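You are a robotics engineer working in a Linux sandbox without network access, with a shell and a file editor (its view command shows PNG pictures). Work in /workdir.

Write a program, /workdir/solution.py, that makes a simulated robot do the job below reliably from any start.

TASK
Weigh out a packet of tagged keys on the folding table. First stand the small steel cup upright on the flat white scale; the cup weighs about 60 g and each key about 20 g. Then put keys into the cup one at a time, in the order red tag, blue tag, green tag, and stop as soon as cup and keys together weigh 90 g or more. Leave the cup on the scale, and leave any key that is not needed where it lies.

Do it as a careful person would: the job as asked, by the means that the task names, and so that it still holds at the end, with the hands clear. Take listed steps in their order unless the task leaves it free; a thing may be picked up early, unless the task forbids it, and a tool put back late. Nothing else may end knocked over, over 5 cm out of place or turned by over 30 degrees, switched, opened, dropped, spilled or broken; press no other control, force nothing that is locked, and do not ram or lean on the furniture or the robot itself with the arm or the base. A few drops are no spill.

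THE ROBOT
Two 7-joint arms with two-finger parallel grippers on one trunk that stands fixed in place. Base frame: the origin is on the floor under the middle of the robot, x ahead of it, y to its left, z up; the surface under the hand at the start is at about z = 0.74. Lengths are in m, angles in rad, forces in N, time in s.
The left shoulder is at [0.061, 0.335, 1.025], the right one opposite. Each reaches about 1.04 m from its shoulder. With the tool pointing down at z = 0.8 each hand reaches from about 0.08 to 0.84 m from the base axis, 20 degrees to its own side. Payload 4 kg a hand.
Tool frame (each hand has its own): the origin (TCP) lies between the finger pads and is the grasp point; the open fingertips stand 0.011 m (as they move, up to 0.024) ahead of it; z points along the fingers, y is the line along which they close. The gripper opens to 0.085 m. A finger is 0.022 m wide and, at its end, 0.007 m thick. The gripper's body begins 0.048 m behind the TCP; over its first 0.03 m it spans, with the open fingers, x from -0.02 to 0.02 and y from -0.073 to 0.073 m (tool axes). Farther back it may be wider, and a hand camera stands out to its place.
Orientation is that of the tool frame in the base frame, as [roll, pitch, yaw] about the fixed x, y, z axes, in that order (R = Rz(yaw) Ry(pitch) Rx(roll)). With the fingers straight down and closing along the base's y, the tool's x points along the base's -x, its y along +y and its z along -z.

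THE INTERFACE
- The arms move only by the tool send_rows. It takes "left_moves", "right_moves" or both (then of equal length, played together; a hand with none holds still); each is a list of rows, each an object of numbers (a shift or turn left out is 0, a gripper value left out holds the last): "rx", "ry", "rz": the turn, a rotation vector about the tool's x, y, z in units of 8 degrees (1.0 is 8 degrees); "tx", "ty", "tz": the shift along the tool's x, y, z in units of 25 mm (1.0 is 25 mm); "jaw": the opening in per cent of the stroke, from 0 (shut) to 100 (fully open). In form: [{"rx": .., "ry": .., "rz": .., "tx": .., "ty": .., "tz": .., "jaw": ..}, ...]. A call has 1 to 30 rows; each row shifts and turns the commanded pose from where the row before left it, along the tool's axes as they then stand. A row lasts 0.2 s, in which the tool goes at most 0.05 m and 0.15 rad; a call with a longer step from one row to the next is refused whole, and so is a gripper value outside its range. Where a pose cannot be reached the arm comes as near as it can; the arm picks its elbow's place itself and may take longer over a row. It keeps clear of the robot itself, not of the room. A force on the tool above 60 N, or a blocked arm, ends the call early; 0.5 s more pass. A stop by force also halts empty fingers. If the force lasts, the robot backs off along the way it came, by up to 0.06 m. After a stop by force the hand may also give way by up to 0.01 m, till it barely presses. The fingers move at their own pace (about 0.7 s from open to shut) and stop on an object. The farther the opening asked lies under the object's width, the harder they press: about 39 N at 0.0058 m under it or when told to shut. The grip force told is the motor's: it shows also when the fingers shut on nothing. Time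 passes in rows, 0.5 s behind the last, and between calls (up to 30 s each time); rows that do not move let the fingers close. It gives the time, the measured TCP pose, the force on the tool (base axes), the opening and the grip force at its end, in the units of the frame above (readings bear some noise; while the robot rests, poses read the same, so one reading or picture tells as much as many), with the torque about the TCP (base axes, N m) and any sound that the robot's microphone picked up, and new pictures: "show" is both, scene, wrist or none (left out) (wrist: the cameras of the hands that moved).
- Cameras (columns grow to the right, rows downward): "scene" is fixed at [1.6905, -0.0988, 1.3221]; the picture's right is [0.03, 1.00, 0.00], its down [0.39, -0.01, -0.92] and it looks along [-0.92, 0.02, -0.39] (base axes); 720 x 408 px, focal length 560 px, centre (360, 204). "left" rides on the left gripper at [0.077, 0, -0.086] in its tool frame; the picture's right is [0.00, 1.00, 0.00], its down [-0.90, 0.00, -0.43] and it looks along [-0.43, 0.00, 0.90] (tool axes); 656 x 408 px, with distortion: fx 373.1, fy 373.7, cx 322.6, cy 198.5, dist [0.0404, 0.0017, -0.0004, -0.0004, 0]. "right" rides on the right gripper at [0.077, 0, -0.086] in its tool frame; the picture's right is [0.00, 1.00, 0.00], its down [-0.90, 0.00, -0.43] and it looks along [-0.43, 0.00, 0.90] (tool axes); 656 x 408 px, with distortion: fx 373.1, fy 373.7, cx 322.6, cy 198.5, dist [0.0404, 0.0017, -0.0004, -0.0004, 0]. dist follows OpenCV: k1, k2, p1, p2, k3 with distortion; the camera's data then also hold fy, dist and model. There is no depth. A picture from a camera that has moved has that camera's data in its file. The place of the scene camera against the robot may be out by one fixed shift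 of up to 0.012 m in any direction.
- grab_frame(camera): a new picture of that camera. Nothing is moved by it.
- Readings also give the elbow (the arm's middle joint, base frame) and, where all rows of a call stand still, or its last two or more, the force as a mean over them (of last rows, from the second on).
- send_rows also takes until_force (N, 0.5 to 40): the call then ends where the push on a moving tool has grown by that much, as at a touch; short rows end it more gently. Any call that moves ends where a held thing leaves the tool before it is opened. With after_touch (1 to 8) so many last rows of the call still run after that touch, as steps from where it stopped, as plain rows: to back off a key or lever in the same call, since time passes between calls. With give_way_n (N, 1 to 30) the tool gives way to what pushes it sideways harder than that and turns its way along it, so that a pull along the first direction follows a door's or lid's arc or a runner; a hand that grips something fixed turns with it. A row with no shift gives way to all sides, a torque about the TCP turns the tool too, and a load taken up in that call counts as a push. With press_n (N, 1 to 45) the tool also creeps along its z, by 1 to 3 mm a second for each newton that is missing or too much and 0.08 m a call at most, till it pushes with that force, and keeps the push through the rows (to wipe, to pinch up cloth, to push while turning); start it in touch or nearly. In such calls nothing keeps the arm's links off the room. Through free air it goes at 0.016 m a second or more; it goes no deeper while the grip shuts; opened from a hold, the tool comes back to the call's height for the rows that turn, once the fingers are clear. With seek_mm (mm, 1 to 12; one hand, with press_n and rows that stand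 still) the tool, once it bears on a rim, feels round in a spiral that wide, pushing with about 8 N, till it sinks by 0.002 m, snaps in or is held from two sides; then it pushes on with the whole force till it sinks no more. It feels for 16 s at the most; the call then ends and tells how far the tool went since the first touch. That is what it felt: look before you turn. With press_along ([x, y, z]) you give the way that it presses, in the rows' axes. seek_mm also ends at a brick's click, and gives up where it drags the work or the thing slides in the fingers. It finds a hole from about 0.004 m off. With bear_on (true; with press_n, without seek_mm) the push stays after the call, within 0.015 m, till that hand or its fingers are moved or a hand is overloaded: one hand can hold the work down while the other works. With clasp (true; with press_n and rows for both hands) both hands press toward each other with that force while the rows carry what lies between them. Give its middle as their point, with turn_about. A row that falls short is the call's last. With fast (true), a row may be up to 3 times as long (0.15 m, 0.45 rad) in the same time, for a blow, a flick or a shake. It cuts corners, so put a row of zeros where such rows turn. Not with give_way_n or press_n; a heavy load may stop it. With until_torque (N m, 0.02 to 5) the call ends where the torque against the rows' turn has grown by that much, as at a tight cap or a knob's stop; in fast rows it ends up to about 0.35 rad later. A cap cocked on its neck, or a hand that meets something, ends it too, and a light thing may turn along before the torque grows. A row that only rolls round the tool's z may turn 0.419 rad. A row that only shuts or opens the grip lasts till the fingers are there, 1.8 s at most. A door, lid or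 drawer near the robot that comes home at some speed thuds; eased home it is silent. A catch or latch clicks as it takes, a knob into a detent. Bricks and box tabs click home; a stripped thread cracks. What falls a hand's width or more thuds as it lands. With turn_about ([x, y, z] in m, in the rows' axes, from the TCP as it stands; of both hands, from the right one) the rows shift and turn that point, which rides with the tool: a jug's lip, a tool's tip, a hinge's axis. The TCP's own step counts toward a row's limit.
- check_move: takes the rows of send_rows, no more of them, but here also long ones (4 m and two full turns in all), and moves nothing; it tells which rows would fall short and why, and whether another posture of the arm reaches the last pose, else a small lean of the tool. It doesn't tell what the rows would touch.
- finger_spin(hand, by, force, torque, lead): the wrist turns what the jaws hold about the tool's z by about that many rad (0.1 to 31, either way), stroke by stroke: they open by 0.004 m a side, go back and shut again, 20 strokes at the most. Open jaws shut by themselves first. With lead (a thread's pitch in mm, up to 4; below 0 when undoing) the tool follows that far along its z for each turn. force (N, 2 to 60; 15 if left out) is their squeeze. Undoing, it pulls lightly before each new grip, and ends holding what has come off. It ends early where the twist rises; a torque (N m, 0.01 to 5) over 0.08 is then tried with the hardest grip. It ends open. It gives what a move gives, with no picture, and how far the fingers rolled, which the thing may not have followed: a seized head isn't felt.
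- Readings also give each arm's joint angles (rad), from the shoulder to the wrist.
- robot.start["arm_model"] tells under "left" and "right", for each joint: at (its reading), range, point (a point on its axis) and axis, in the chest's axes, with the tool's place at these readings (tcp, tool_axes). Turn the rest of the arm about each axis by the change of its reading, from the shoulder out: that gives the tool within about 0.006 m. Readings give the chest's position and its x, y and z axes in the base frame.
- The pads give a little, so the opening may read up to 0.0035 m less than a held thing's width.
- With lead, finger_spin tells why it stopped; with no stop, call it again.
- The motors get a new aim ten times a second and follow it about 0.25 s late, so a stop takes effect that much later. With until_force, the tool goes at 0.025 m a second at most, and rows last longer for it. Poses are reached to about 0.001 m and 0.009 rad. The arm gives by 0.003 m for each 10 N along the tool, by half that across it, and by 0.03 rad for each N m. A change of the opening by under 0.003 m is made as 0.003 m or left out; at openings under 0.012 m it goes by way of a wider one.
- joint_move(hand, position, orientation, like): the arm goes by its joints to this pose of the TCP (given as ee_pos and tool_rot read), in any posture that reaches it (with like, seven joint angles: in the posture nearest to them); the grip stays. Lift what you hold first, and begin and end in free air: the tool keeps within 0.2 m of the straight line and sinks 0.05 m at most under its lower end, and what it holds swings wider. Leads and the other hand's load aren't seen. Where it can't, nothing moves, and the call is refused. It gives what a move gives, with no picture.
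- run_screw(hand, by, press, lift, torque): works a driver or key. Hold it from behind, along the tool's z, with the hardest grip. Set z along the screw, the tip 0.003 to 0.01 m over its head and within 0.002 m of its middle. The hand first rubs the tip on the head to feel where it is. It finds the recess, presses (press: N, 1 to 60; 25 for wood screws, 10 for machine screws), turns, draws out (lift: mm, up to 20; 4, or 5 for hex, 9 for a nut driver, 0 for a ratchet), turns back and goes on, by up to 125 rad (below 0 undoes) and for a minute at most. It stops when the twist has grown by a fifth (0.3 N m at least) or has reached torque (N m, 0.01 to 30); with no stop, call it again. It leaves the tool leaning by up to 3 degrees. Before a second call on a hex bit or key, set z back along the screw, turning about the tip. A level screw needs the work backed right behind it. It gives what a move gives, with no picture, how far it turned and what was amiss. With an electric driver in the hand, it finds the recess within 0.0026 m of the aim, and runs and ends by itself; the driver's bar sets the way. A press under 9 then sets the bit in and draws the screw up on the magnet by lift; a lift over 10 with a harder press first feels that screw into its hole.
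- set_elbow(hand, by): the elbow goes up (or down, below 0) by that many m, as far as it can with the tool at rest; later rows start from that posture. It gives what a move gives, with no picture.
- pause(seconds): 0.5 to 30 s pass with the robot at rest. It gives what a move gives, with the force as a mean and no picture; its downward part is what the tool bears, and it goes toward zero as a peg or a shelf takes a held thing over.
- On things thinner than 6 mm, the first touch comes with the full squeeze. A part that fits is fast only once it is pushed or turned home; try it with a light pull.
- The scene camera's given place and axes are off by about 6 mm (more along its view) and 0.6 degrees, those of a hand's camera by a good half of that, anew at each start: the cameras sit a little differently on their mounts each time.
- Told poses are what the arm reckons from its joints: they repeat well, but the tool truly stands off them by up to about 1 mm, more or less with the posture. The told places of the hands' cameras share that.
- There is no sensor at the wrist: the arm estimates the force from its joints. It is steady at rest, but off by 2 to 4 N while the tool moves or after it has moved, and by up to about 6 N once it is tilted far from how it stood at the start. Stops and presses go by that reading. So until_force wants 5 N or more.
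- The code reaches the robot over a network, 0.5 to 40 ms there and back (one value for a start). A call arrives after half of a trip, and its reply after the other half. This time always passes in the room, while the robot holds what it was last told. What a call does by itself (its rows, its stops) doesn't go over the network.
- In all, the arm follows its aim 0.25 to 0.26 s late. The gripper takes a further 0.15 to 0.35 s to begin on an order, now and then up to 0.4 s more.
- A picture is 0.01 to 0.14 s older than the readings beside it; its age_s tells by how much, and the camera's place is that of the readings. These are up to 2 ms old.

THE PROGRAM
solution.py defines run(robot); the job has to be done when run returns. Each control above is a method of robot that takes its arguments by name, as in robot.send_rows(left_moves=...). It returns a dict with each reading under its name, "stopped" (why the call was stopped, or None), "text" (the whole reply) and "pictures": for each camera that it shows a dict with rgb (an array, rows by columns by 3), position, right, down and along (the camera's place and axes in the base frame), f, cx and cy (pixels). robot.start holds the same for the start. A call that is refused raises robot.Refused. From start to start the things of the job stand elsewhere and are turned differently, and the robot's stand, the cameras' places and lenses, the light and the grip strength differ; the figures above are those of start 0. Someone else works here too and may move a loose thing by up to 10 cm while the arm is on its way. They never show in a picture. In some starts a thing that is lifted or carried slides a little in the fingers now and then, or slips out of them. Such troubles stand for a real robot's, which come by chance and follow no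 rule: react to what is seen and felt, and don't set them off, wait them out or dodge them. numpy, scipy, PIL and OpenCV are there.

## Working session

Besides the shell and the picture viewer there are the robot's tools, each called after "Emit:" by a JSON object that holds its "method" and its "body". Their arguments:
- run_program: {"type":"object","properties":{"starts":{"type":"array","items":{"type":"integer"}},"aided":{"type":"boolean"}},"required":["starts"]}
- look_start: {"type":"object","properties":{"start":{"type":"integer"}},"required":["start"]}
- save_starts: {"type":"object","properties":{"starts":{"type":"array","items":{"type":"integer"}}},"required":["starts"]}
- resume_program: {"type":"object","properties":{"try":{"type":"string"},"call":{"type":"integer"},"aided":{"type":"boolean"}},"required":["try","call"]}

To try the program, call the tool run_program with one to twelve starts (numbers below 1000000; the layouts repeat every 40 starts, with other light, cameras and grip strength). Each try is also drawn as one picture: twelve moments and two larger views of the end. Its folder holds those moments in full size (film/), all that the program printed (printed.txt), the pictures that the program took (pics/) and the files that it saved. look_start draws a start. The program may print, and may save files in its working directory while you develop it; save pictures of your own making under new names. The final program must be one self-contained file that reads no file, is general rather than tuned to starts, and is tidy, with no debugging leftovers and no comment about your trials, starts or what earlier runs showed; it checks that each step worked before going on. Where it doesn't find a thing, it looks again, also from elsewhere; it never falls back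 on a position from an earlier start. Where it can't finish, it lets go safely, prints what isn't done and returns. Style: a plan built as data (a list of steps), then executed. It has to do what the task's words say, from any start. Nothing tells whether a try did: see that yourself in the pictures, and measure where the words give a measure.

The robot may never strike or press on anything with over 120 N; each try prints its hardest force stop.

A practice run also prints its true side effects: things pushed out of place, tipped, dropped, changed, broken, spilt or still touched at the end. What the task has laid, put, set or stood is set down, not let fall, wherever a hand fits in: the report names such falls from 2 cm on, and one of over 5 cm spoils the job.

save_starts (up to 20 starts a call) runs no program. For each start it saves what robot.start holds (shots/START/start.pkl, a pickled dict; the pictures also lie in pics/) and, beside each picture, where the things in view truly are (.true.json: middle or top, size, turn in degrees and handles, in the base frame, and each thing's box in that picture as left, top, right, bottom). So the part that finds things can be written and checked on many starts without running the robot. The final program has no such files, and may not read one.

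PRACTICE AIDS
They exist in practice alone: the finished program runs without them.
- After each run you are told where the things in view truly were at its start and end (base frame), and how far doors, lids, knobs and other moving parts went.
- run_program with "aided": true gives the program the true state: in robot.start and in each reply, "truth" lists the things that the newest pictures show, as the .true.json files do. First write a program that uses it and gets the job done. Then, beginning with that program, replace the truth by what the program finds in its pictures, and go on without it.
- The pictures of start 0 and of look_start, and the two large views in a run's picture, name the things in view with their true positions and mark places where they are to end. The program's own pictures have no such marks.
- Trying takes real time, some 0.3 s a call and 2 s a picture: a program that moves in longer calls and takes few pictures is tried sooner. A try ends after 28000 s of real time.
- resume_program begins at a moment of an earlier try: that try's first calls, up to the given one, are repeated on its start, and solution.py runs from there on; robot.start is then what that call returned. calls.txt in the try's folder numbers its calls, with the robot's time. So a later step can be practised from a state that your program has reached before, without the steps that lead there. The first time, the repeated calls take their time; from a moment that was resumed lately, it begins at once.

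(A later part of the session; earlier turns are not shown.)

View /workdir/view/m_scene0.jpg

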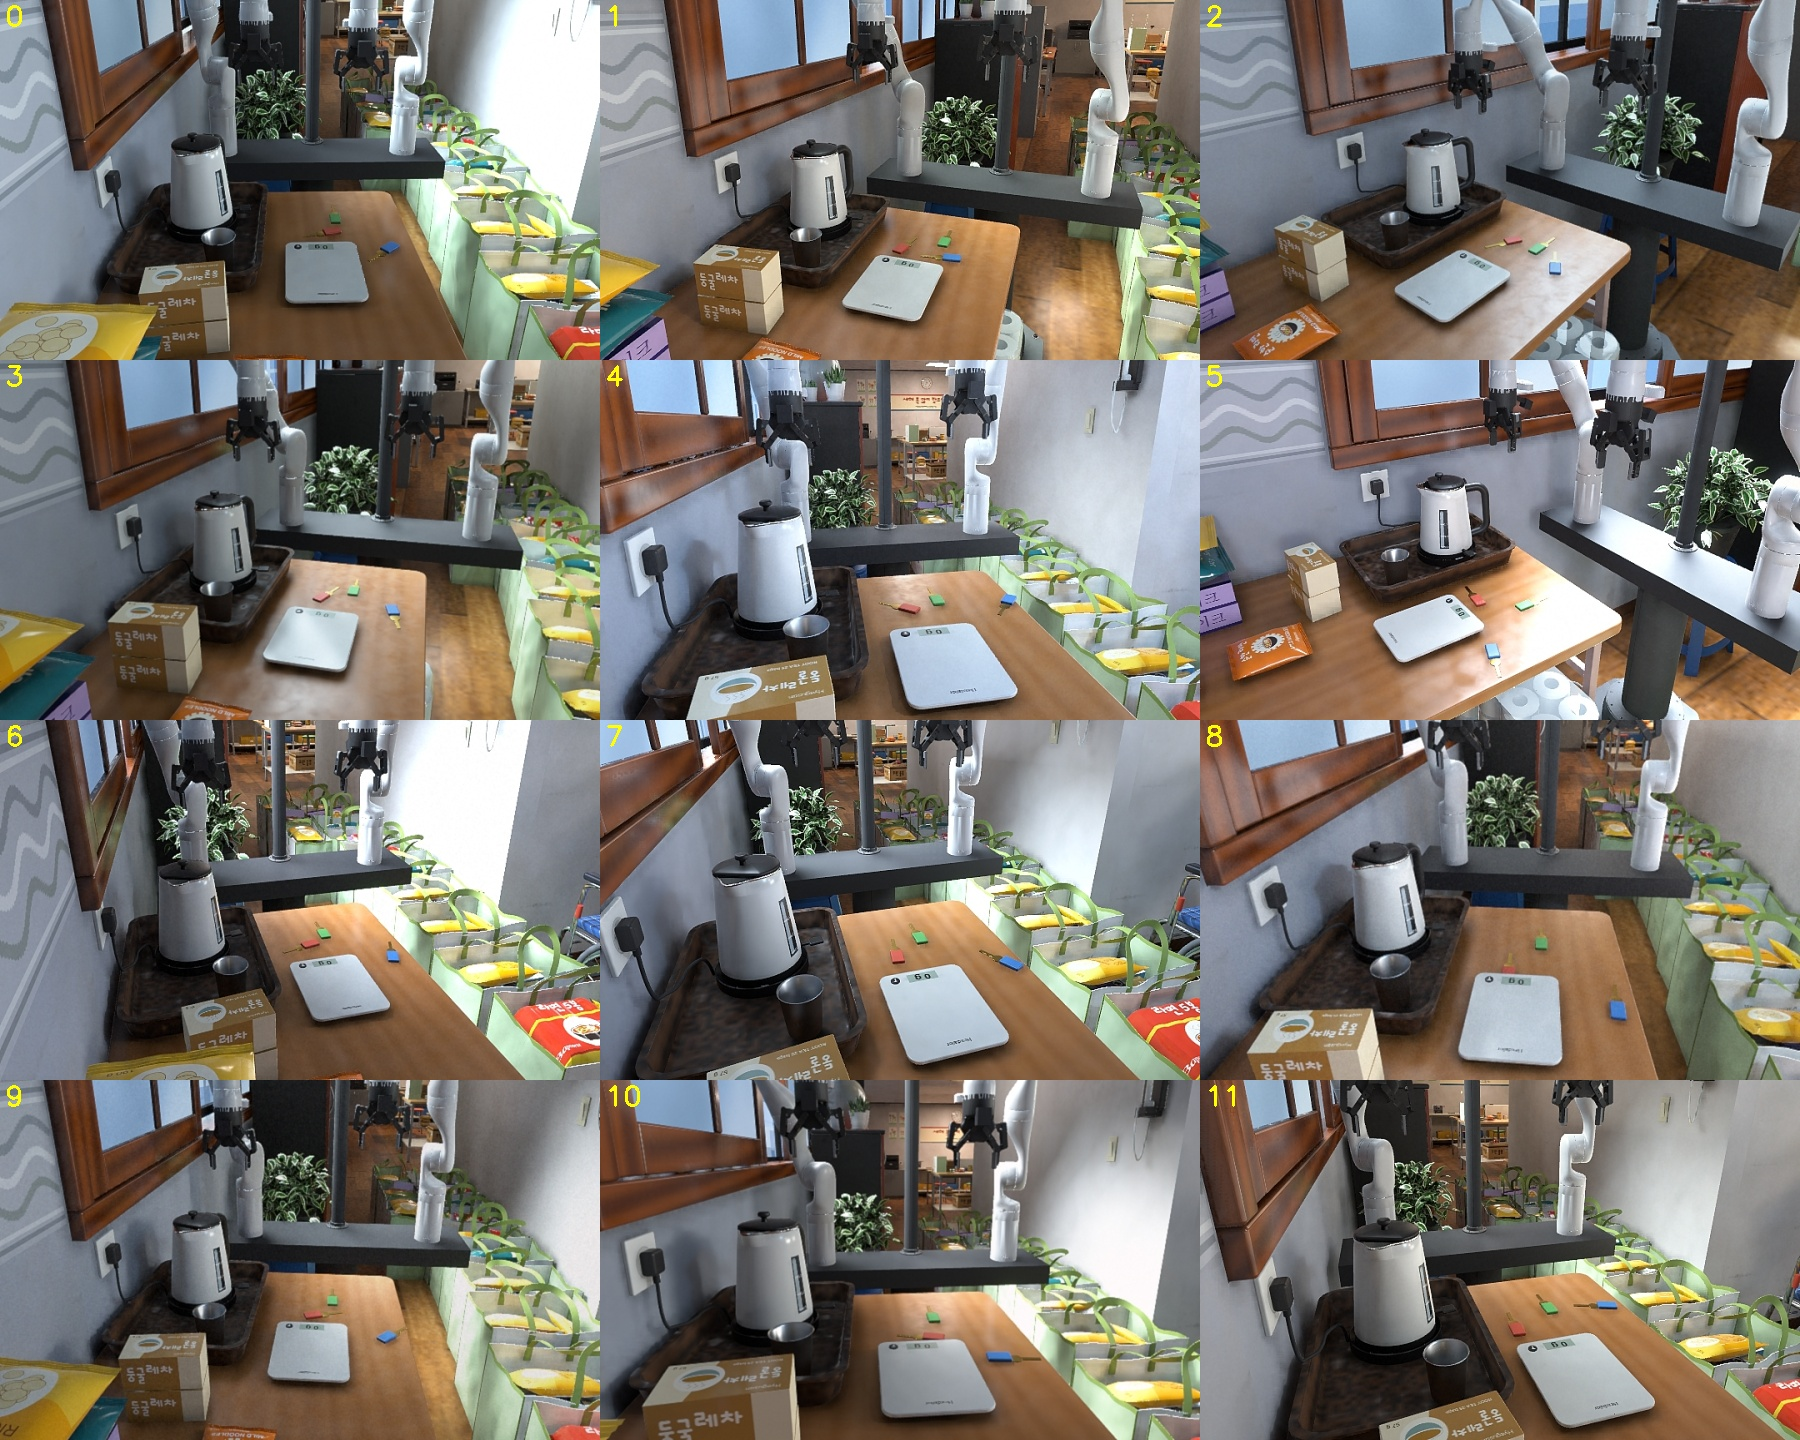

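View /workdir/view/m_left0.jpg

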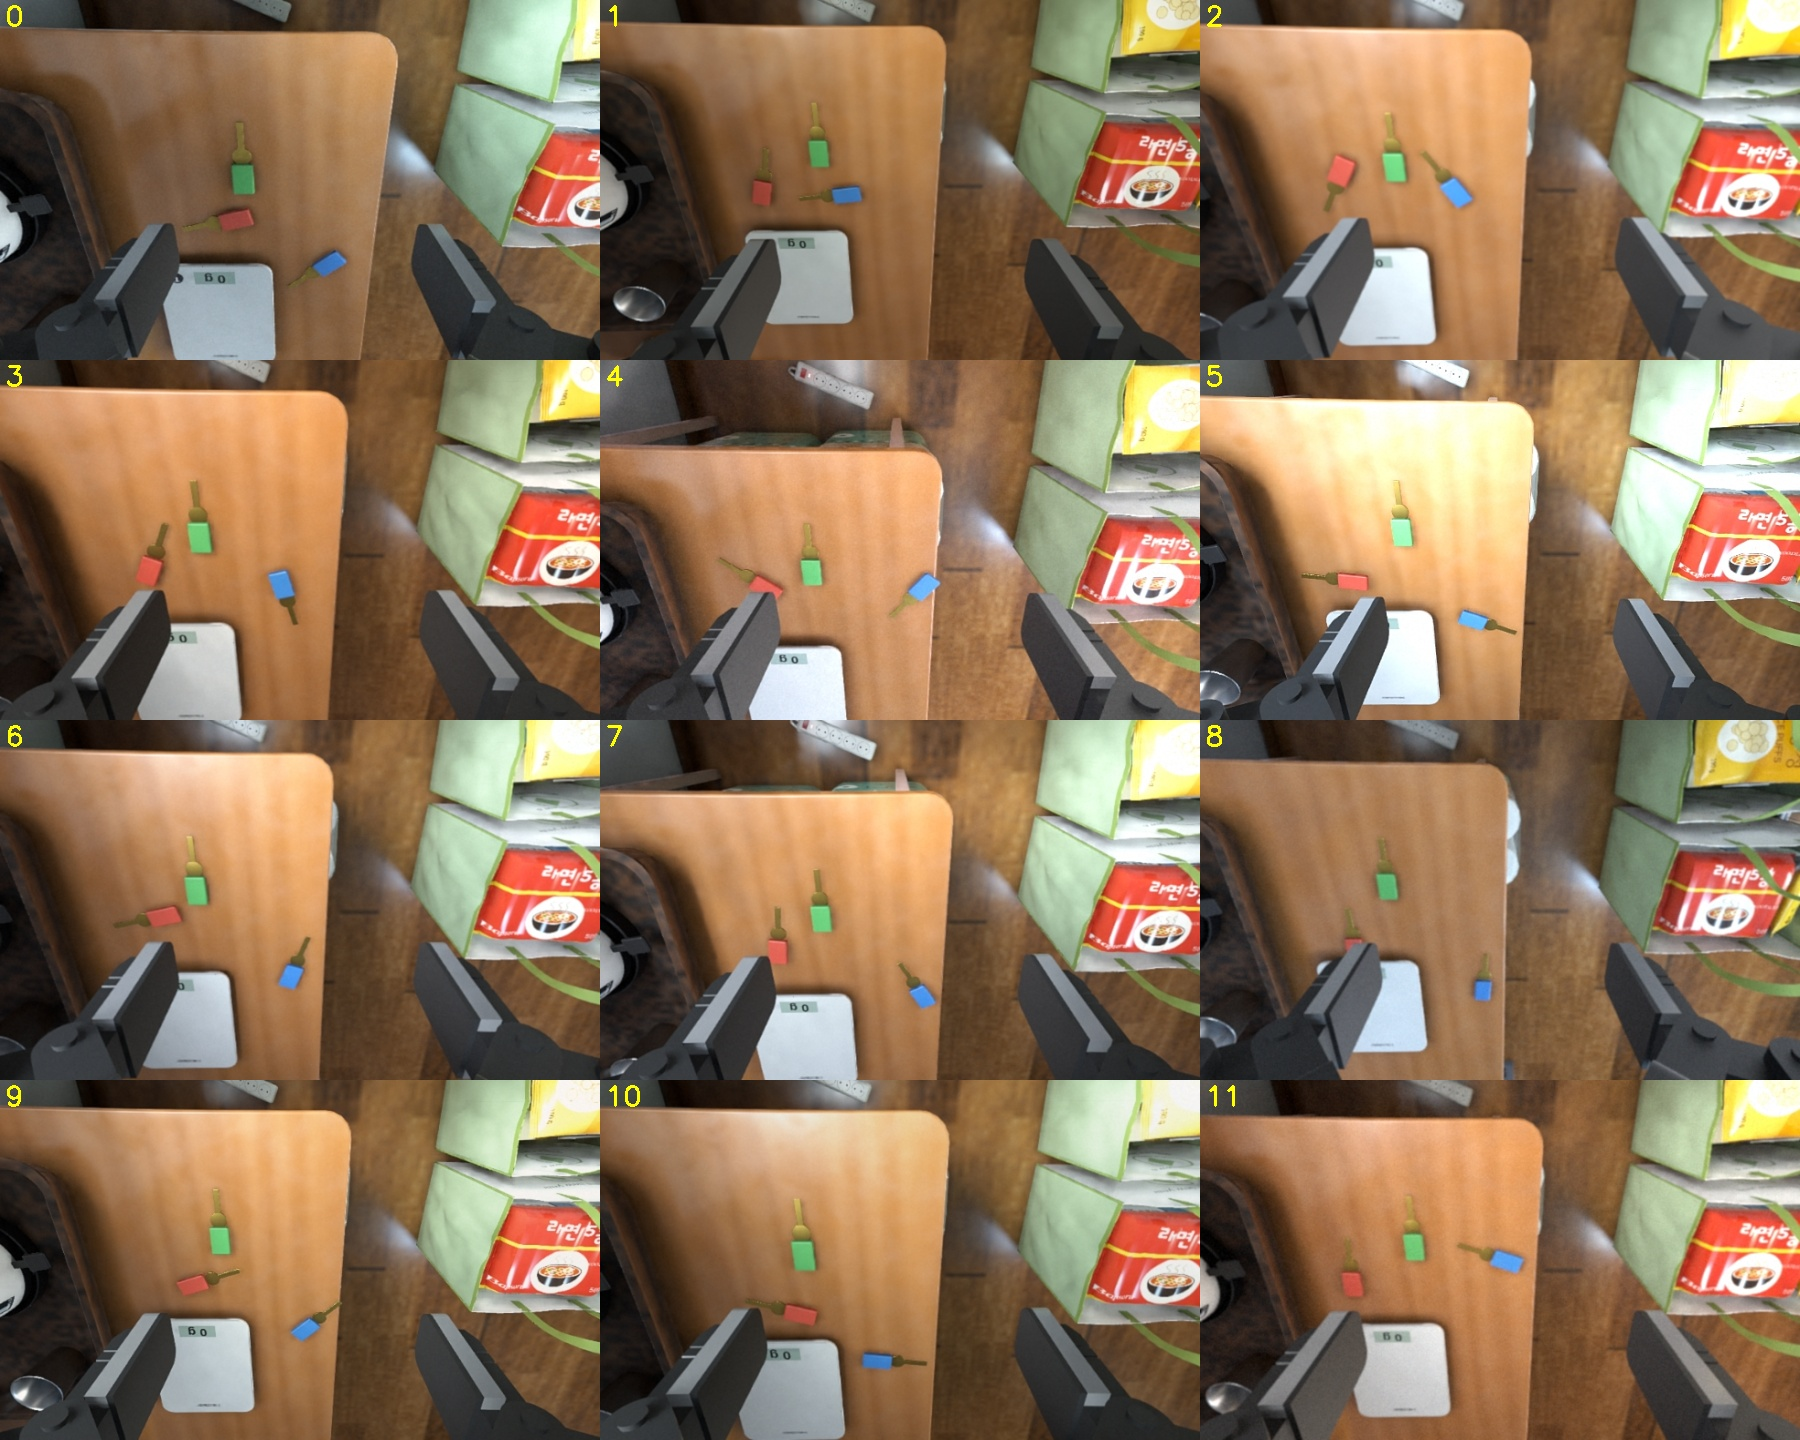

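```bash
cd /workdir && python3 - <<'E'
import json,pickle,numpy as np
for s in range(40):
    th={}
    for c in ['scene','left','right']:
        for t in json.load(open(f'shots/{s}/pics/000_{c}.true.json'))['things']:
            th[(t['name'],tuple(t.get('centre',t.get('top'))))]=t
    d=pickle.load(open(f'shots/{s}/start.pkl','rb'))
    cup=[k[1] for k in th if k[0]=='steel cup']; pan=[k[1] for k in th if k[0]=='packing scale pan']
    p=np.array(pan[0])
    keys=[(round(k[1][0]-p[0],3),round(k[1][1]-p[1],3),th[k]['yaw']) for k in sorted(th) if 'key' in k[0]]
    others={k[0] for k in th}-{'steel cup','packing scale pan','house key with tag','white kettle','white kettle lid','white kettle switch','kettle base','wicker tray','kettle base cord','kettle base plug','packing scale tare button'}
    print(s,'pan',pan,'cup',np.round(np.array(cup)-p,3).tolist(),keys,others or '', 'f',d['pictures']['left']['f'],d['pictures']['right']['f'],d['pictures']['scene']['f'],d['pictures']['left']['rgb'].shape,np.round(d['left_tool_rot'],2),np.round(d['right_tool_rot'],2))
E
```

```text
0 pan [(0.838, -0.02, 0.758)] cup [[-0.038, -0.23, 0.029]] [(np.float64(-0.294), np.float64(0.05), -90.0), (np.float64(-0.194), np.float64(0.008), 14.0), (np.float64(-0.102), np.float64(0.148), 40.0)]  f 373.1 373.1 560.5 (408, 656, 3) [-3.14  0.   -3.14] [3.14 0.   3.14]
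1 pan [(0.838, -0.12, 0.758)] cup [[-0.038, -0.23, 0.029]] [(np.float64(-0.294), np.float64(0.05), -90.0), (np.float64(-0.224), np.float64(-0.041), -103.0), (np.float64(-0.189), np.float64(0.059), 7.0)]  f 373.1 373.1 560.5 (408, 656, 3) [-3.14  0.   -3.14] [3.14 0.   3.14]
2 pan [(0.838, -0.07, 0.758)] cup [[-0.038, -0.23, 0.029]] [(np.float64(-0.294), np.float64(0.05), -90.0), (np.float64(-0.247), np.float64(0.118), -56.0), (np.float64(-0.235), np.float64(-0.038), 62.0)]  f 373.1 373.1 560.5 (408, 656, 3) [-3.14  0.   -3.14] [3.14 0.   3.14]
3 pan [(0.838, -0.07, 0.758)] cup [[-0.038, -0.23, 0.029]] [(np.float64(-0.294), np.float64(0.05), -90.0), (np.float64(-0.239), np.float64(-0.014), -114.0), (np.float64(-0.163), np.float64(0.163), 105.0)]  f 373.1 373.1 560.5 (408, 656, 3) [-3.14  0.   -3.14] [-3.14  0.    3.14]
4 pan [(0.888, -0.02, 0.758)] cup [[-0.038, -0.23, 0.029]] [(np.float64(-0.294), np.float64(0.05), -90.0), (np.float64(-0.254), np.float64(-0.043), -39.0), (np.float64(-0.217), np.float64(0.199), 51.0)]  f 373.1 373.1 469.9 (408, 656, 3) [-3.14  0.   -3.14] [-3.14  0.    3.14]
5 pan [(0.838, -0.07, 0.758)] cup [[-0.038, -0.23, 0.029]] [(np.float64(-0.294), np.float64(0.05), -90.0), (np.float64(-0.181), np.float64(-0.064), -7.0), (np.float64(-0.089), np.float64(0.175), 157.0)]  f 373.1 373.1 560.5 (408, 656, 3) [ 3.14 -0.   -3.14] [3.14 0.   3.14]
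6 pan [(0.838, -0.07, 0.758)] cup [[-0.038, -0.23, 0.029]] [(np.float64(-0.294), np.float64(0.05), -90.0), (np.float64(-0.217), np.float64(-0.029), 14.0), (np.float64(-0.137), np.float64(0.191), -109.0)]  f 373.1 373.1 560.5 (408, 656, 3) [-3.14  0.   -3.14] [-3.14  0.   -3.14]
7 pan [(0.888, -0.07, 0.758)] cup [[-0.038, -0.23, 0.029]] [(np.float64(-0.294), np.float64(0.05), -90.0), (np.float64(-0.234), np.float64(-0.019), -97.0), (np.float64(-0.136), np.float64(0.188), -61.0)]  f 373.1 373.1 470.2 (408, 656, 3) [-3.14  0.    3.14] [-3.14 -0.    3.14]
8 pan [(0.838, -0.07, 0.758)] cup [[-0.038, -0.23, 0.029]] [(np.float64(-0.294), np.float64(0.05), -90.0), (np.float64(-0.174), np.float64(-0.02), -90.0), (np.float64(-0.081), np.float64(0.197), -95.0)]  f 373.1 373.1 486.6 (408, 656, 3) [ 3.14  0.   -3.14] [3.14 0.   3.14]
9 pan [(0.838, -0.07, 0.758)] cup [[-0.038, -0.23, 0.029]] [(np.float64(-0.294), np.float64(0.05), -90.0), (np.float64(-0.196), np.float64(0.026), -161.0), (np.float64(-0.117), np.float64(0.199), -136.0)]  f 373.1 373.1 560.5 (408, 656, 3) [ 3.14  0.   -3.14] [3.14 0.   3.14]
10 pan [(0.838, -0.07, 0.758)] cup [[-0.038, -0.23, 0.029]] [(np.float64(-0.294), np.float64(0.05), -90.0), (np.float64(-0.176), np.float64(0.007), -17.0), (np.float64(-0.074), np.float64(0.171), 173.0)]  f 373.1 373.1 462.9 (408, 656, 3) [-3.14  0.    3.14] [3.14 0.   3.14]
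11 pan [(0.838, -0.02, 0.758)] cup [[-0.038, -0.23, 0.029]] [(np.float64(-0.294), np.float64(0.05), -90.0), (np.float64(-0.251), np.float64(0.162), -20.0), (np.float64(-0.228), np.float64(-0.051), -93.0)]  f 373.1 373.1 486.8 (408, 656, 3) [-3.14  0.   -3.14] [-3.14  0.   -3.14]
12 pan [(0.888, -0.07, 0.758)] cup [[-0.038, -0.23, 0.029]] [(np.float64(-0.294), np.float64(0.05), -90.0), (np.float64(-0.188), np.float64(-0.08), 43.0), (np.float64(-0.167), np.float64(0.179), 64.0)]  f 373.1 373.1 494.7 (408, 656, 3) [-3.14  0.    3.14] [-3.14  0.    3.14]
13 pan [(0.788, -0.07, 0.758)] cup [[-0.038, -0.23, 0.029]] [(np.float64(-0.294), np.float64(0.05), -90.0), (np.float64(-0.174), np.float64(-0.02), -90.0), (np.float64(-0.087), np.float64(0.184), -79.0)]  f 373.1 373.1 467.0 (408, 656, 3) [-3.14  0.   -3.14] [ 3.14 -0.    3.14]
14 pan [(0.788, -0.07, 0.758)] cup [[-0.038, -0.23, 0.029]] [(np.float64(-0.294), np.float64(0.05), -90.0), (np.float64(-0.188), np.float64(-0.071), -20.0), (np.float64(-0.162), np.float64(0.187), 121.0)]  f 373.1 373.1 520.9 (408, 656, 3) [-3.14 -0.    3.14] [3.14 0.   3.14]
15 pan [(0.838, -0.07, 0.758)] cup [[-0.038, -0.23, 0.029]] [(np.float64(-0.182), np.float64(-0.012), -20.0), (np.float64(-0.135), np.float64(0.154), -126.0)]  f 373.1 373.1 501.9 (408, 656, 3) [-3.14 -0.   -3.14] [-3.14  0.    3.14]
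16 pan [(0.838, -0.02, 0.758)] cup [[-0.038, -0.23, 0.029]] [(np.float64(-0.294), np.float64(0.05), -90.0), (np.float64(-0.238), np.float64(-0.061), -49.0), (np.float64(-0.158), np.float64(0.175), -61.0)]  f 373.1 373.1 474.9 (408, 656, 3) [-3.14  0.    3.14] [-3.14  0.    3.14]
17 pan [(0.838, -0.07, 0.758)] cup [[-0.038, -0.23, 0.029]] [(np.float64(-0.294), np.float64(0.05), -90.0), (np.float64(-0.225), np.float64(-0.079), -81.0), (np.float64(-0.213), np.float64(0.142), -125.0)]  f 373.1 373.1 495.7 (408, 656, 3) [ 3.14  0.   -3.14] [-3.14  0.   -3.14]
18 pan [(0.888, -0.07, 0.758)] cup [[-0.038, -0.23, 0.029]] [(np.float64(-0.294), np.float64(0.05), -90.0), (np.float64(-0.253), np.float64(-0.043), -149.0), (np.float64(-0.219), np.float64(0.176), -63.0)]  f 373.1 373.1 462.6 (408, 656, 3) [-3.14  0.    3.14] [-3.14  0.   -3.14]
19 pan [(0.788, -0.07, 0.758)] cup [[-0.038, -0.23, 0.029]] [(np.float64(-0.294), np.float64(0.05), -90.0), (np.float64(-0.174), np.float64(-0.02), -90.0), (np.float64(-0.114), np.float64(0.195), -24.0)]  f 373.1 373.1 515.7 (408, 656, 3) [3.14 0.   3.14] [3.14 0.   3.14]
20 pan [(0.838, -0.02, 0.758)] cup [[-0.038, -0.23, 0.029]] [(np.float64(-0.294), np.float64(0.05), -90.0), (np.float64(-0.227), np.float64(-0.034), -27.0), (np.float64(-0.207), np.float64(0.195), 32.0)]  f 373.1 373.1 485.9 (408, 656, 3) [3.14 0.   3.14] [ 3.14 -0.   -3.14]
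21 pan [(0.838, -0.07, 0.758)] cup [[-0.038, -0.23, 0.029]] [(np.float64(-0.294), np.float64(0.05), -90.0), (np.float64(-0.261), np.float64(-0.032), -115.0), (np.float64(-0.202), np.float64(0.195), 123.0)]  f 373.1 373.1 451.1 (408, 656, 3) [-3.14  0.    3.14] [-3.14  0.    3.14]
22 pan [(0.838, -0.02, 0.758)] cup [[-0.038, -0.23, 0.029]] [(np.float64(-0.294), np.float64(0.05), -90.0), (np.float64(-0.253), np.float64(-0.047), -23.0), (np.float64(-0.116), np.float64(0.189), 148.0)]  f 373.1 373.1 468.7 (408, 656, 3) [-3.14  0.    3.14] [3.14 0.   3.14]
23 pan [(0.888, -0.12, 0.758)] cup [[-0.038, -0.23, 0.029]] [(np.float64(-0.294), np.float64(0.05), -90.0), (np.float64(-0.177), np.float64(-0.067), -11.0), (np.float64(-0.146), np.float64(0.188), -159.0)]  f 373.1 373.1 560.5 (408, 656, 3) [-3.14  0.    3.14] [3.14 0.   3.14]
24 pan [(0.888, -0.07, 0.758)] cup [[-0.038, -0.23, 0.029]] [(np.float64(-0.294), np.float64(0.05), -90.0), (np.float64(-0.223), np.float64(0.163), -106.0), (np.float64(-0.178), np.float64(0.0), -153.0)]  f 373.1 373.1 526.8 (408, 656, 3) [ 3.14  0.   -3.14] [ 3.14  0.   -3.14]
25 pan [(0.788, -0.07, 0.758)] cup [[-0.038, -0.23, 0.029]] [(np.float64(-0.294), np.float64(0.05), -90.0), (np.float64(-0.209), np.float64(-0.021), -59.0), (np.float64(-0.134), np.float64(0.207), 78.0)]  f 373.1 373.1 461.6 (408, 656, 3) [-3.14  0.   -3.14] [3.14 0.   3.14]
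26 pan [(0.888, -0.07, 0.758)] cup [[-0.038, -0.23, 0.029]] [(np.float64(-0.294), np.float64(0.05), -90.0), (np.float64(-0.271), np.float64(-0.02), -105.0), (np.float64(-0.207), np.float64(0.127), -47.0)]  f 373.1 373.1 457.8 (408, 656, 3) [ 3.14  0.   -3.14] [ 3.14 -0.   -3.14]
27 pan [(0.838, -0.12, 0.758)] cup [[-0.038, -0.23, 0.029]] [(np.float64(-0.294), np.float64(0.05), -90.0), (np.float64(-0.208), np.float64(-0.01), 113.0), (np.float64(-0.201), np.float64(0.168), 68.0)]  f 373.1 373.1 470.5 (408, 656, 3) [-3.14  0.    3.14] [-3.14  0.    3.14]
28 pan [(0.788, -0.07, 0.758)] cup [[-0.038, -0.23, 0.029]] [(np.float64(-0.294), np.float64(0.05), -90.0), (np.float64(-0.238), np.float64(-0.034), 175.0), (np.float64(-0.234), np.float64(0.134), 122.0)]  f 373.1 373.1 533.2 (408, 656, 3) [-3.14  0.    3.14] [-3.14  0.    3.14]
29 pan [(0.788, -0.12, 0.758)] cup [[-0.038, -0.23, 0.029]] [(np.float64(-0.294), np.float64(0.05), -90.0), (np.float64(-0.16), np.float64(-0.062), 0.0), (np.float64(-0.066), np.float64(0.128), 106.0)]  f 373.1 373.1 483.4 (408, 656, 3) [3.14 0.   3.14] [-3.14  0.    3.14]
30 pan [(0.838, -0.07, 0.758)] cup [[-0.038, -0.23, 0.029]] [(np.float64(-0.294), np.float64(0.05), -90.0), (np.float64(-0.216), np.float64(-0.054), 113.0), (np.float64(-0.167), np.float64(0.164), 154.0)]  f 373.1 373.1 478.3 (408, 656, 3) [-3.14  0.    3.14] [-3.14  0.    3.14]
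31 pan [(0.788, -0.07, 0.758)] cup [[-0.038, -0.23, 0.029]] [(np.float64(-0.294), np.float64(0.05), -90.0), (np.float64(-0.271), np.float64(-0.06), -134.0), (np.float64(-0.203), np.float64(0.114), -15.0)]  f 373.1 373.1 500.6 (408, 656, 3) [ 3.14  0.   -3.14] [3.14 0.   3.14]
32 pan [(0.788, -0.12, 0.758)] cup [[-0.038, -0.23, 0.029]] [(np.float64(-0.294), np.float64(0.05), -90.0), (np.float64(-0.198), np.float64(0.033), -162.0), (np.float64(-0.133), np.float64(0.166), 94.0)]  f 373.1 373.1 560.5 (408, 656, 3) [3.14 0.   3.14] [-3.14  0.   -3.14]
33 pan [(0.838, -0.12, 0.758)] cup [[-0.038, -0.23, 0.029]] [(np.float64(-0.294), np.float64(0.05), -90.0), (np.float64(-0.18), np.float64(0.163), -20.0), (np.float64(-0.17), np.float64(0.002), -4.0)]  f 373.1 373.1 496.4 (408, 656, 3) [-3.14  0.    3.14] [-3.14 -0.    3.14]
34 pan [(0.888, -0.07, 0.758)] cup [[-0.038, -0.23, 0.029]] [(np.float64(-0.294), np.float64(0.05), -90.0), (np.float64(-0.2), np.float64(0.178), 172.0), (np.float64(-0.197), np.float64(-0.061), 146.0)]  f 373.1 373.1 523.2 (408, 656, 3) [-3.14  0.   -3.14] [-3.14  0.    3.14]
35 pan [(0.788, -0.07, 0.758)] cup [[-0.038, -0.23, 0.029]] [(np.float64(-0.294), np.float64(0.05), -90.0), (np.float64(-0.231), np.float64(0.151), 167.0), (np.float64(-0.18), np.float64(0.002), 14.0)] {'packing scale'} f 373.1 373.1 465.8 (408, 656, 3) [-3.14  0.    3.14] [-3.14  0.    3.14]
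36 pan [(0.888, -0.07, 0.758)] cup [[-0.038, -0.23, 0.029]] [(np.float64(-0.294), np.float64(0.05), -90.0), (np.float64(-0.259), np.float64(-0.068), -21.0), (np.float64(-0.187), np.float64(0.189), 46.0)]  f 373.1 373.1 460.0 (408, 656, 3) [-3.14  0.    3.14] [3.14 0.   3.14]
37 pan [(0.838, -0.02, 0.758)] cup [[-0.038, -0.23, 0.029]] [(np.float64(-0.218), np.float64(-0.047), -160.0), (np.float64(-0.198), np.float64(0.14), -140.0)]  f 373.1 373.1 498.0 (408, 656, 3) [-3.14  0.    3.14] [3.14 0.   3.14]
38 pan [(0.788, -0.07, 0.758)] cup [[-0.038, -0.23, 0.029]] [(np.float64(-0.294), np.float64(0.05), -90.0), (np.float64(-0.221), np.float64(-0.055), 156.0), (np.float64(-0.165), np.float64(0.189), 158.0)]  f 373.1 373.1 560.5 (408, 656, 3) [3.14 0.   3.14] [-3.14  0.   -3.14]
39 pan [(0.838, -0.07, 0.758)] cup [[-0.038, -0.23, 0.029]] [(np.float64(-0.294), np.float64(0.05), -90.0), (np.float64(-0.268), np.float64(-0.081), -61.0), (np.float64(-0.187), np.float64(0.095), 41.0)]  f 373.1 373.1 452.7 (408, 656, 3) [ 3.14  0.   -3.14] [3.14 0.   3.14]
```

```bash
cd /workdir && cat > dev/base.py <<'E'
import math
import numpy as np
import cv2
from scipy.spatial.transform import Rotation as Rot

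UP = np.array([0.0, 0.0, 1.0])

def unit(v):
    v = np.asarray(v, float)
    return v / np.linalg.norm(v)

def heading(a):
    return np.array([math.cos(a), math.sin(a), 0.0])

def turn(v):
    return cv2.Rodrigues(np.asarray(v, float))[0]

def turn_of(R):
    return Rot.from_matrix(R).as_rotvec()

def attitude(az, tilt):
    """fingers lean by tilt toward az; camera is on the az side"""
    z = math.sin(tilt) * heading(az) - math.cos(tilt) * UP
    x = math.cos(tilt) * heading(az) + math.sin(tilt) * UP
    return np.column_stack([x, np.cross(z, x), z])

class Chain:
    def __init__(self, model, chest, axes):
        A = np.array(axes, float).T
        self.q0 = np.array(model['at'])
        self.lim = np.array(model['range'])
        self.pts = np.array(model['point']) @ A.T + chest
        self.axes = np.array([unit(a) for a in model['axis']]) @ A.T
        self.tcp = A @ model['tcp'] + chest
        self.R = A @ Rot.from_matrix(np.array(model['tool_axes']).T).as_matrix()
    def fk(self, q):
        R, t = np.eye(3), np.zeros(3)
        P, W = np.empty((7, 3)), np.empty((7, 3))
        for i in range(7):
            P[i] = R @ self.pts[i] + t
            W[i] = R @ self.axes[i]
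            R = R @ turn(self.axes[i] * (q[i] - self.q0[i]))
            t = P[i] - R @ self.pts[i]
        return R @ self.tcp + t, R @ self.R, P, W
    def ik(self, p, R, seed, swivel=0.0, margin=0.05):
        q = np.array(seed, float)
        for _ in range(60):
            t, Q, P, W = self.fk(q)
            e = np.r_[p - t, 0.3 * turn_of(R @ Q.T)]
            J = np.vstack([np.cross(W, t - P).T, 0.3 * W.T])
            u = unit(P[5] - P[1]); side = unit(np.cross(UP, u)); top = np.cross(u, side)
            n = math.cos(swivel) * side - math.sin(swivel) * top
            Je = np.zeros(7); Je[:3] = np.cross(W[:3], P[3] - P[:3]) @ n
            e = np.r_[e, -0.2 * (P[3] - P[1]) @ n]; J = np.vstack([J, 0.2 * Je])
            if np.abs(e).max() < 2e-4: return q
            dq = J.T @ np.linalg.solve(J @ J.T + 1e-4 * np.eye(7), e)
            q = q + dq * min(1, 0.4 / np.abs(dq).max())
            q[:6] = np.clip(q[:6], self.lim[:6, 0] + margin, self.lim[:6, 1] - margin)
        return None

class Arm:
    def __init__(self, robot, side):
        self.robot, self.side = robot, side
        s = robot.start
        self.last = s
        self.chain = Chain(s['arm_model'][side], np.array(s['chest position']), s['chest axes']) if 'arm_model' in s else None
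    @property
    def p(self): return np.array(self.last[self.side + '_ee_pos'])
    @property
    def R(self): return Rot.from_euler('xyz', self.last[self.side + '_tool_rot']).as_matrix()
    @property
    def q(self): return np.array(self.last[self.side + '_joint angles'])
    @property
    def gap(self): return self.last[self.side + '_finger_gap']
    @property
    def force(self): return np.array(self.last[self.side + '_ft_force'])
    def rows(self, way, step=0.035, swing=0.12):
        p, R, rows = self.p, self.R, []
        for p1, R1 in way:
            w = turn_of(R.T @ R1); d = p1 - p
            n = max(1, math.ceil(max(np.linalg.norm(d) / step, np.linalg.norm(w) / swing)))
            for i in range(n):
                t = R.T @ d / n / 0.025; r = np.degrees(w / n) / 8
                rows.append(dict(zip(('tx', 'ty', 'tz', 'rx', 'ry', 'rz'), map(float, np.r_[t, r]))))
                R = R @ turn(w / n)
            p = p1
        return rows
    def send(self, rows, **kw):
        for i in range(0, len(rows), 30):
            self.last = self.robot.send_rows(**{self.side + '_moves': rows[i:i + 30]}, **kw)
            if self.last['stopped']: break
        return self.last
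    def go(self, p, R=None, step=0.035, **kw):
        return self.send(self.rows([(np.array(p, float), self.R if R is None else R)], step), **kw)
    def jaw(self, gap):
        return self.send([{'jaw': float(np.clip(gap / 0.085 * 100, 0, 100))}])
    def jmove(self, p, R, swivel=0.0):
        q = self.chain.ik(np.array(p), R, self.q, swivel)
        q[6] = (q[6] + np.pi) % (2 * np.pi) - np.pi
        print('like', np.round(q, 2))
        self.last = self.robot.joint_move(hand=self.side, position=list(map(float, p)), orientation=list(map(float, Rot.from_matrix(R).as_euler('xyz'))), like=list(map(float, q)))
        return self.last
    def look(self):
        return self.robot.grab_frame(camera=self.side)
E
cat > dev/t1.py <<'E'
import sys,pickle; sys.path.insert(0,'dev')
from base import *
d=pickle.load(open('shots/0/start.pkl','rb'))
for side in ['left','right']:
    c=Chain(d['arm_model'][side],np.array(d['chest position']),d['chest axes'])
    for s in [1,2,7]:
        e=pickle.load(open(f'shots/{s}/start.pkl','rb'))
        t,R,P,W=c.fk(e[side+'_joint angles']); print(t-e[side+'_ee_pos'],P[3]-e[side+'_elbow'])
    for az in range(-180,180,45):
        q=c.ik(np.array([0.62,0,0.76]),attitude(math.radians(az),0),c.q0); print(side,az,None if q is None else np.round(q,2))
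    for tilt in (30,45,60,75,90):
        az=math.atan2(-0.07-c.pts[1][1],0.83)
        q=c.ik(np.array([0.888,-0.07,0.85]),attitude(az,math.radians(tilt)),c.q0); print(side,'tilt',tilt,None if q is None else np.round(q,2))
E
python3 dev/t1.py; fc-list | head; python3 -c "import PIL; print(PIL.__version__)"; python3 -m pip list 2>/dev/null | head -50; python3 --version
```

```text
[-9.13062081e-05 -9.13089563e-07  3.06098567e-04] [-0.00028465 -0.00054497 -0.00047338]
[ 4.39360848e-05 -2.71538543e-05  4.59559370e-04] [ 1.66083960e-05 -4.35993125e-04  2.92451279e-04]
[1.19121101e-05 9.15759435e-05 1.18005371e-05] [-0.00033583 -0.00041663  0.00046712]
left -180 [ 0.54  1.09  0.03  0.98 -0.03  1.08  2.63]
left -135 [ 0.54  1.09  0.03  0.98 -0.03  1.08  1.84]
left -90 [ 0.54  1.09  0.03  0.98 -0.03  1.08  1.05]
left -45 [ 0.54  1.09  0.03  0.98 -0.03  1.08  0.27]
left 0 [ 0.54  1.09  0.03  0.98 -0.03  1.08 -0.52]
left 45 [ 0.54  1.09  0.03  0.98 -0.03  1.08  4.98]
left 90 [ 0.54  1.09  0.03  0.98 -0.03  1.08  4.2 ]
left 135 [ 0.54  1.09  0.03  0.98 -0.03  1.08  3.41]
left tilt 30 None
left tilt 45 [ 0.46  1.25  0.03  0.61 -0.06  0.5   0.04]
left tilt 60 [ 0.45  1.19  0.02  0.97  0.21 -0.07 -0.22]
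left tilt 75 None
left tilt 90 None
[ 1.47703916e-04 -2.48020910e-04  6.47851597e-05] [-9.88945615e-06 -4.13951204e-04 -3.56875376e-05]
[-4.04739953e-04  8.13787059e-04 -6.68960120e-05] [ 2.10691862e-04 -5.72663876e-04 -7.99248275e-05]
[ 6.06062548e-05 -4.40211675e-04  7.88221429e-05] [ 8.65424515e-05 -3.89984647e-05 -6.41901423e-04]
right -180 [ 0.54  1.09  0.03  0.97 -0.03  1.08  2.63]
right -135 [ 0.54  1.09  0.03  0.97 -0.03  1.08  3.41]
right -90 [ 0.54  1.09  0.03  0.98 -0.03  1.08  4.2 ]
right -45 [ 0.54  1.09  0.03  0.98 -0.03  1.08  4.98]
right 0 [ 0.54  1.09  0.03  0.98 -0.03  1.08 -0.52]
right 45 [ 0.54  1.09  0.03  0.98 -0.03  1.08  0.27]
right 90 [ 0.54  1.09  0.03  0.98 -0.03  1.08  1.06]
right 135 [ 0.54  1.09  0.03  0.98 -0.03  1.08  1.84]
right tilt 30 [ 0.31  1.26  0.04  0.42 -0.05  0.93  0.02]
right tilt 45 [ 0.31  1.09  0.03  0.98 -0.1   0.29  0.08]
right tilt 60 None
right tilt 75 None
right tilt 90 None
12.3.0
Python 3.13.15bash: fc-list: command not found
```

```bash
cd /workdir && cat > dev/x1.py <<'E'
import pickle
def run(robot):
    L, Rr = Arm(robot, 'left'), Arm(robot, 'right')
    T = robot.start['truth']
    print(type(T), T if not isinstance(T, list) else T[:2])
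    T = T['things'] if isinstance(T, dict) else T
    cup = np.array([t for t in T if t['name'] == 'steel cup'][0]['centre'])
    pan = np.array([t for t in T if t['name'] == 'packing scale pan'][0]['top'])
    def rep(a, tag):
        print(tag, a.last['time'], a.last['stopped'], a.p, a.q, a.gap, a.force, a.last[a.side + '_elbow'])
    r = L.jmove([0.5, 0.3, 1.0], attitude(0, 0)); rep(L, 'park'); print(r['text'])
    r = L.look(); print(r.keys(), r['text'])
    R = attitude(math.radians(-30), math.radians(45))
    g = cup + [0, 0, 0.039 - 0.02]
    Rr.last = L.last
    Rr.go([0.5, -0.1, 1.1]); rep(Rr, 'a')
    Rr.jmove(g - 0.12 * R[:, 2] + [0, 0, 0.1], R); rep(Rr, 'b'); Rr.look()
    Rr.go(g - 0.12 * R[:, 2], R); rep(Rr, 'c'); Rr.look(); robot.grab_frame(camera='scene')
    print(g - 0.12 * R[:, 2] - Rr.p)
    Rr.go(g - 0.06 * R[:, 2], R); rep(Rr, 'd'); Rr.look()
    Rr.go(g, R, step=0.015); rep(Rr, 'e'); Rr.look(); robot.grab_frame(camera='scene')
    r = Rr.jaw(0.05); rep(Rr, 'f'); print(r['text']); Rr.look()
    Rr.go(g + [0, 0, 0.07], R); rep(Rr, 'g'); Rr.look()
    R2 = attitude(math.radians(10), math.radians(45))
    Rr.go(np.r_[pan[:2], g[2] + 0.07], R2); rep(Rr, 'h'); Rr.look()
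    Rr.go(np.r_[pan[:2], g[2] + 0.02], R2); rep(Rr, 'h2')
    r = Rr.go(np.r_[pan[:2], g[2] + 0.005], R2, until_force=6); rep(Rr, 'i'); print(r['text']); Rr.look()
    Rr.jaw(0.085); rep(Rr, 'j')
    Rr.go(Rr.p - 0.1 * R2[:, 2], R2); rep(Rr, 'k'); Rr.look()
    Rr.go(Rr.p + [-0.05, 0, 0], R2); rep(Rr, 'k'); Rr.look(); robot.grab_frame(camera='scene')
    R3 = attitude(math.radians(10), math.radians(25))
    Rr.go([pan[0] - 0.19, pan[1] - 0.02, 0.84], R3); rep(Rr, 'l'); Rr.look(); robot.grab_frame(camera='scene')
    Rr.go([pan[0] - 0.25, pan[1] - 0.02, 0.84], R3); rep(Rr, 'l'); Rr.look()
    Rr.jaw(0.028); Rr.look(); Rr.jaw(0); Rr.look()
E
cat dev/base.py dev/x1.py > solution.py
```

```text
(no output)
```

Emit:
{"method": "run_program", "body": {"starts": [2], "aided": true}}

```text
start 2: the program ran to its end; ended at 43 s after 37 calls; force stops 0; side effects: none; picture: runs/003_start2/film.png
truly, at the start (base frame, m): steel cup middle [0.8, -0.3, 0.787], turned -90.0 degrees; packing scale pan top [0.838, -0.07, 0.758], turned -90.0 degrees; house key with tag middle [0.603, -0.108, 0.744], turned 62.0 degrees; house key with tag middle [0.591, 0.048, 0.744], turned -56.0 degrees; white kettle lid middle [0.603, -0.37, 0.963], turned to -0.0 degrees (shut 0.0, open 82.0); white kettle middle [0.577, -0.36, 0.862], turned 160.0 degrees; white kettle switch middle [0.588, -0.261, 0.786], turned to 0.0 degrees (shut 0.0, open 14.0); kettle base middle [0.607, -0.371, 0.759], turned 160.0 degrees; wicker tray middle [0.67, -0.365, 0.767], turned -90.0 degrees; kettle base cord middle [0.698, -0.498, 0.824]; kettle base plug middle [0.75, -0.538, 0.93], turned -180.0 degrees; house key with tag middle [0.544, -0.02, 0.744], turned -90.0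 degrees; packing scale tare button middle [0.734, -0.125, 0.759], slid to -0.0 (shut 0.0, open 0.002)
truly, at the end (base frame, m): steel cup middle [0.84, -0.069, 0.797], turned -50.0 degrees; packing scale pan top [0.838, -0.07, 0.758], turned -90.0 degrees; house key with tag middle [0.603, -0.108, 0.744], turned 62.0 degrees; house key with tag middle [0.591, 0.048, 0.744], turned -56.0 degrees; house key with tag middle [0.544, -0.02, 0.744], turned -90.0 degrees; packing scale tare button middle [0.734, -0.125, 0.759], slid to -0.0 (shut 0.0, open 0.002); white kettle switch middle [0.588, -0.261, 0.786], turned to 0.0 degrees (shut 0.0, open 14.0); packing scale middle [0.82, -0.07, 0.749], turned -90.0 degrees; white kettle middle [0.577, -0.36, 0.862], turned 160.0 degrees; kettle base middle [0.607, -0.371, 0.759], turned 160.0 degrees; wicker tray middle [0.67, -0.365, 0.767], turned -90.0 degrees; white kettle lid middle [0.603, -0.37, 0.963], turned to -0.0 degrees (shut 0.0, open 82.0); kettle base cord middle [0.698, -0.498, 0.824]
truly, parts that move: white kettle lid turns from 0 (shut) to 82 (open) degrees: -0 at the start, -0 to -0 on the way, -0 at the end; white kettle switch turns from 0 (shut) to 14 (open) degrees: 0 at the start, 0 to 0 on the way, 0 at the end; packing scale tare button slides from 0 (shut) to 2 (open) mm: -0 at the start, -0 to -0 on the way, -0 at the end
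_ee_pos: [0.7994, -0.3, 0.8055]
right_tool_rot: [3.138, -0.789, -0.522]
right_ft_force: [1.9, -1.6, 3.6]
right_mean force: [2.03, -0.66, 3.53]
right_torque: [0.2, 0.23, 0.3]
right_finger_gap: 0.0716
right_gripper_force: 43.1
right_joint angles: [0.375, 1.002, 0.234, 1.403, 1.127, 0.398, -1.817]
right_elbow: [0.392, -0.2049, 1.2499]
right joints allow a turn about the tool's z of: [2.967, -4.887]
chest position: [0.0, 0.0, 1.0248]
chest axes: [[1.0, 0.0, 0.0], [0.0, 1.0, 0.0], [0.0, 0.0, 1.0]]
g 27.5 None [ 0.7996 -0.3001  0.8758] [ 0.307  0.878  0.112  1.374  1.018  0.522 -1.599] 0.0716 [3.9 0.1 2.3] [0.3709, -0.2371, 1.2929]
h 30.2 None [ 0.8375 -0.0693  0.878 ] [ 0.244  0.972 -0.274  1.201  1.089  0.36  -1.054] 0.0716 [ 2.  -0.7  0.3] [0.3981, -0.2521, 1.2632]
h2 31.9 None [ 0.8389 -0.0704  0.8247] [ 0.307  1.038 -0.136  1.215  1.141  0.246 -1.189] 0.0716 [1.  0.  0.9] [0.4071, -0.2258, 1.2392]
i 33.0 None [ 0.8383 -0.0698  0.8156] [ 0.335  1.047 -0.08   1.223  1.157  0.209 -1.241] 0.0716 [0.8 0.1 4.9] [0.4059, -0.2149, 1.2351]
time: 33.0
left_ee_pos: [0.5, 0.3, 1.0003]
left_tool_rot: [3.14, -0.002, 0.0]
left_ft_force: [1.8, 0.7, 1.6]
left_torque: [-0.09, 0.26, -0.02]
left_finger_gap: 0.0852
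left_gripper_force: 0.1
left_joint angles: [0.094, 0.354, 0.042, 1.574, -0.017, 1.213, -0.049]
left_elbow: [0.206, 0.3219, 1.4191]
right_ee_pos: [0.8383, -0.0698, 0.8156]
right_tool_rot: [3.14, -0.789, 0.176]
right_ft_force: [0.8, 0.1, 4.9]
right_torque: [-0.17, 0.05, 0.25]
right_finger_gap: 0.0716
right_gripper_force: 43.5
right_joint angles: [0.335, 1.047, -0.08, 1.223, 1.157, 0.209, -1.241]
right_elbow: [0.4059, -0.2149, 1.2351]
right joints allow a turn about the tool's z of: [3.84, -4.363]
chest position: [-0.0001, 0.0, 1.0248]
chest axes: [[1.0, 0.0, 0.0001], [0.0, 1.0, 0.0], [-0.0001, 0.0, 1.0]]
j 34.1 None [ 0.8376 -0.0699  0.8117] [ 0.346  1.052 -0.061  1.227  1.162  0.195 -1.258] 0.0852 [1.2 1.8 0.6] [0.4051, -0.2111, 1.2339]
k 35.2 None [ 0.7681 -0.0829  0.8818] [ 0.408  0.81   0.017  1.506  1.194  0.154 -1.356] 0.0852 [ 1.5  0.6 -0.9] [0.3419, -0.214, 1.3151]
k 36.9 None [ 0.719  -0.0831  0.8814] [ 0.728  0.77   0.457  1.693  1.169 -0.079 -1.538] 0.0852 [0.5 0.1 0.8] [0.284, -0.1381, 1.325]
l 39.2 None [ 0.647  -0.0893  0.841 ] [ 0.192  0.775 -0.41   1.597  0.853  0.524 -0.946] 0.0852 [1.3 1.1 0.2] [0.348, -0.2799, 1.3271]
l 40.3 None [ 0.5875 -0.0898  0.8399] [ 0.286  0.672 -0.312  1.796  0.908  0.414 -1.108] 0.0852 [1.2 0.6 1.9] [0.3109, -0.262, 1.355]
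```

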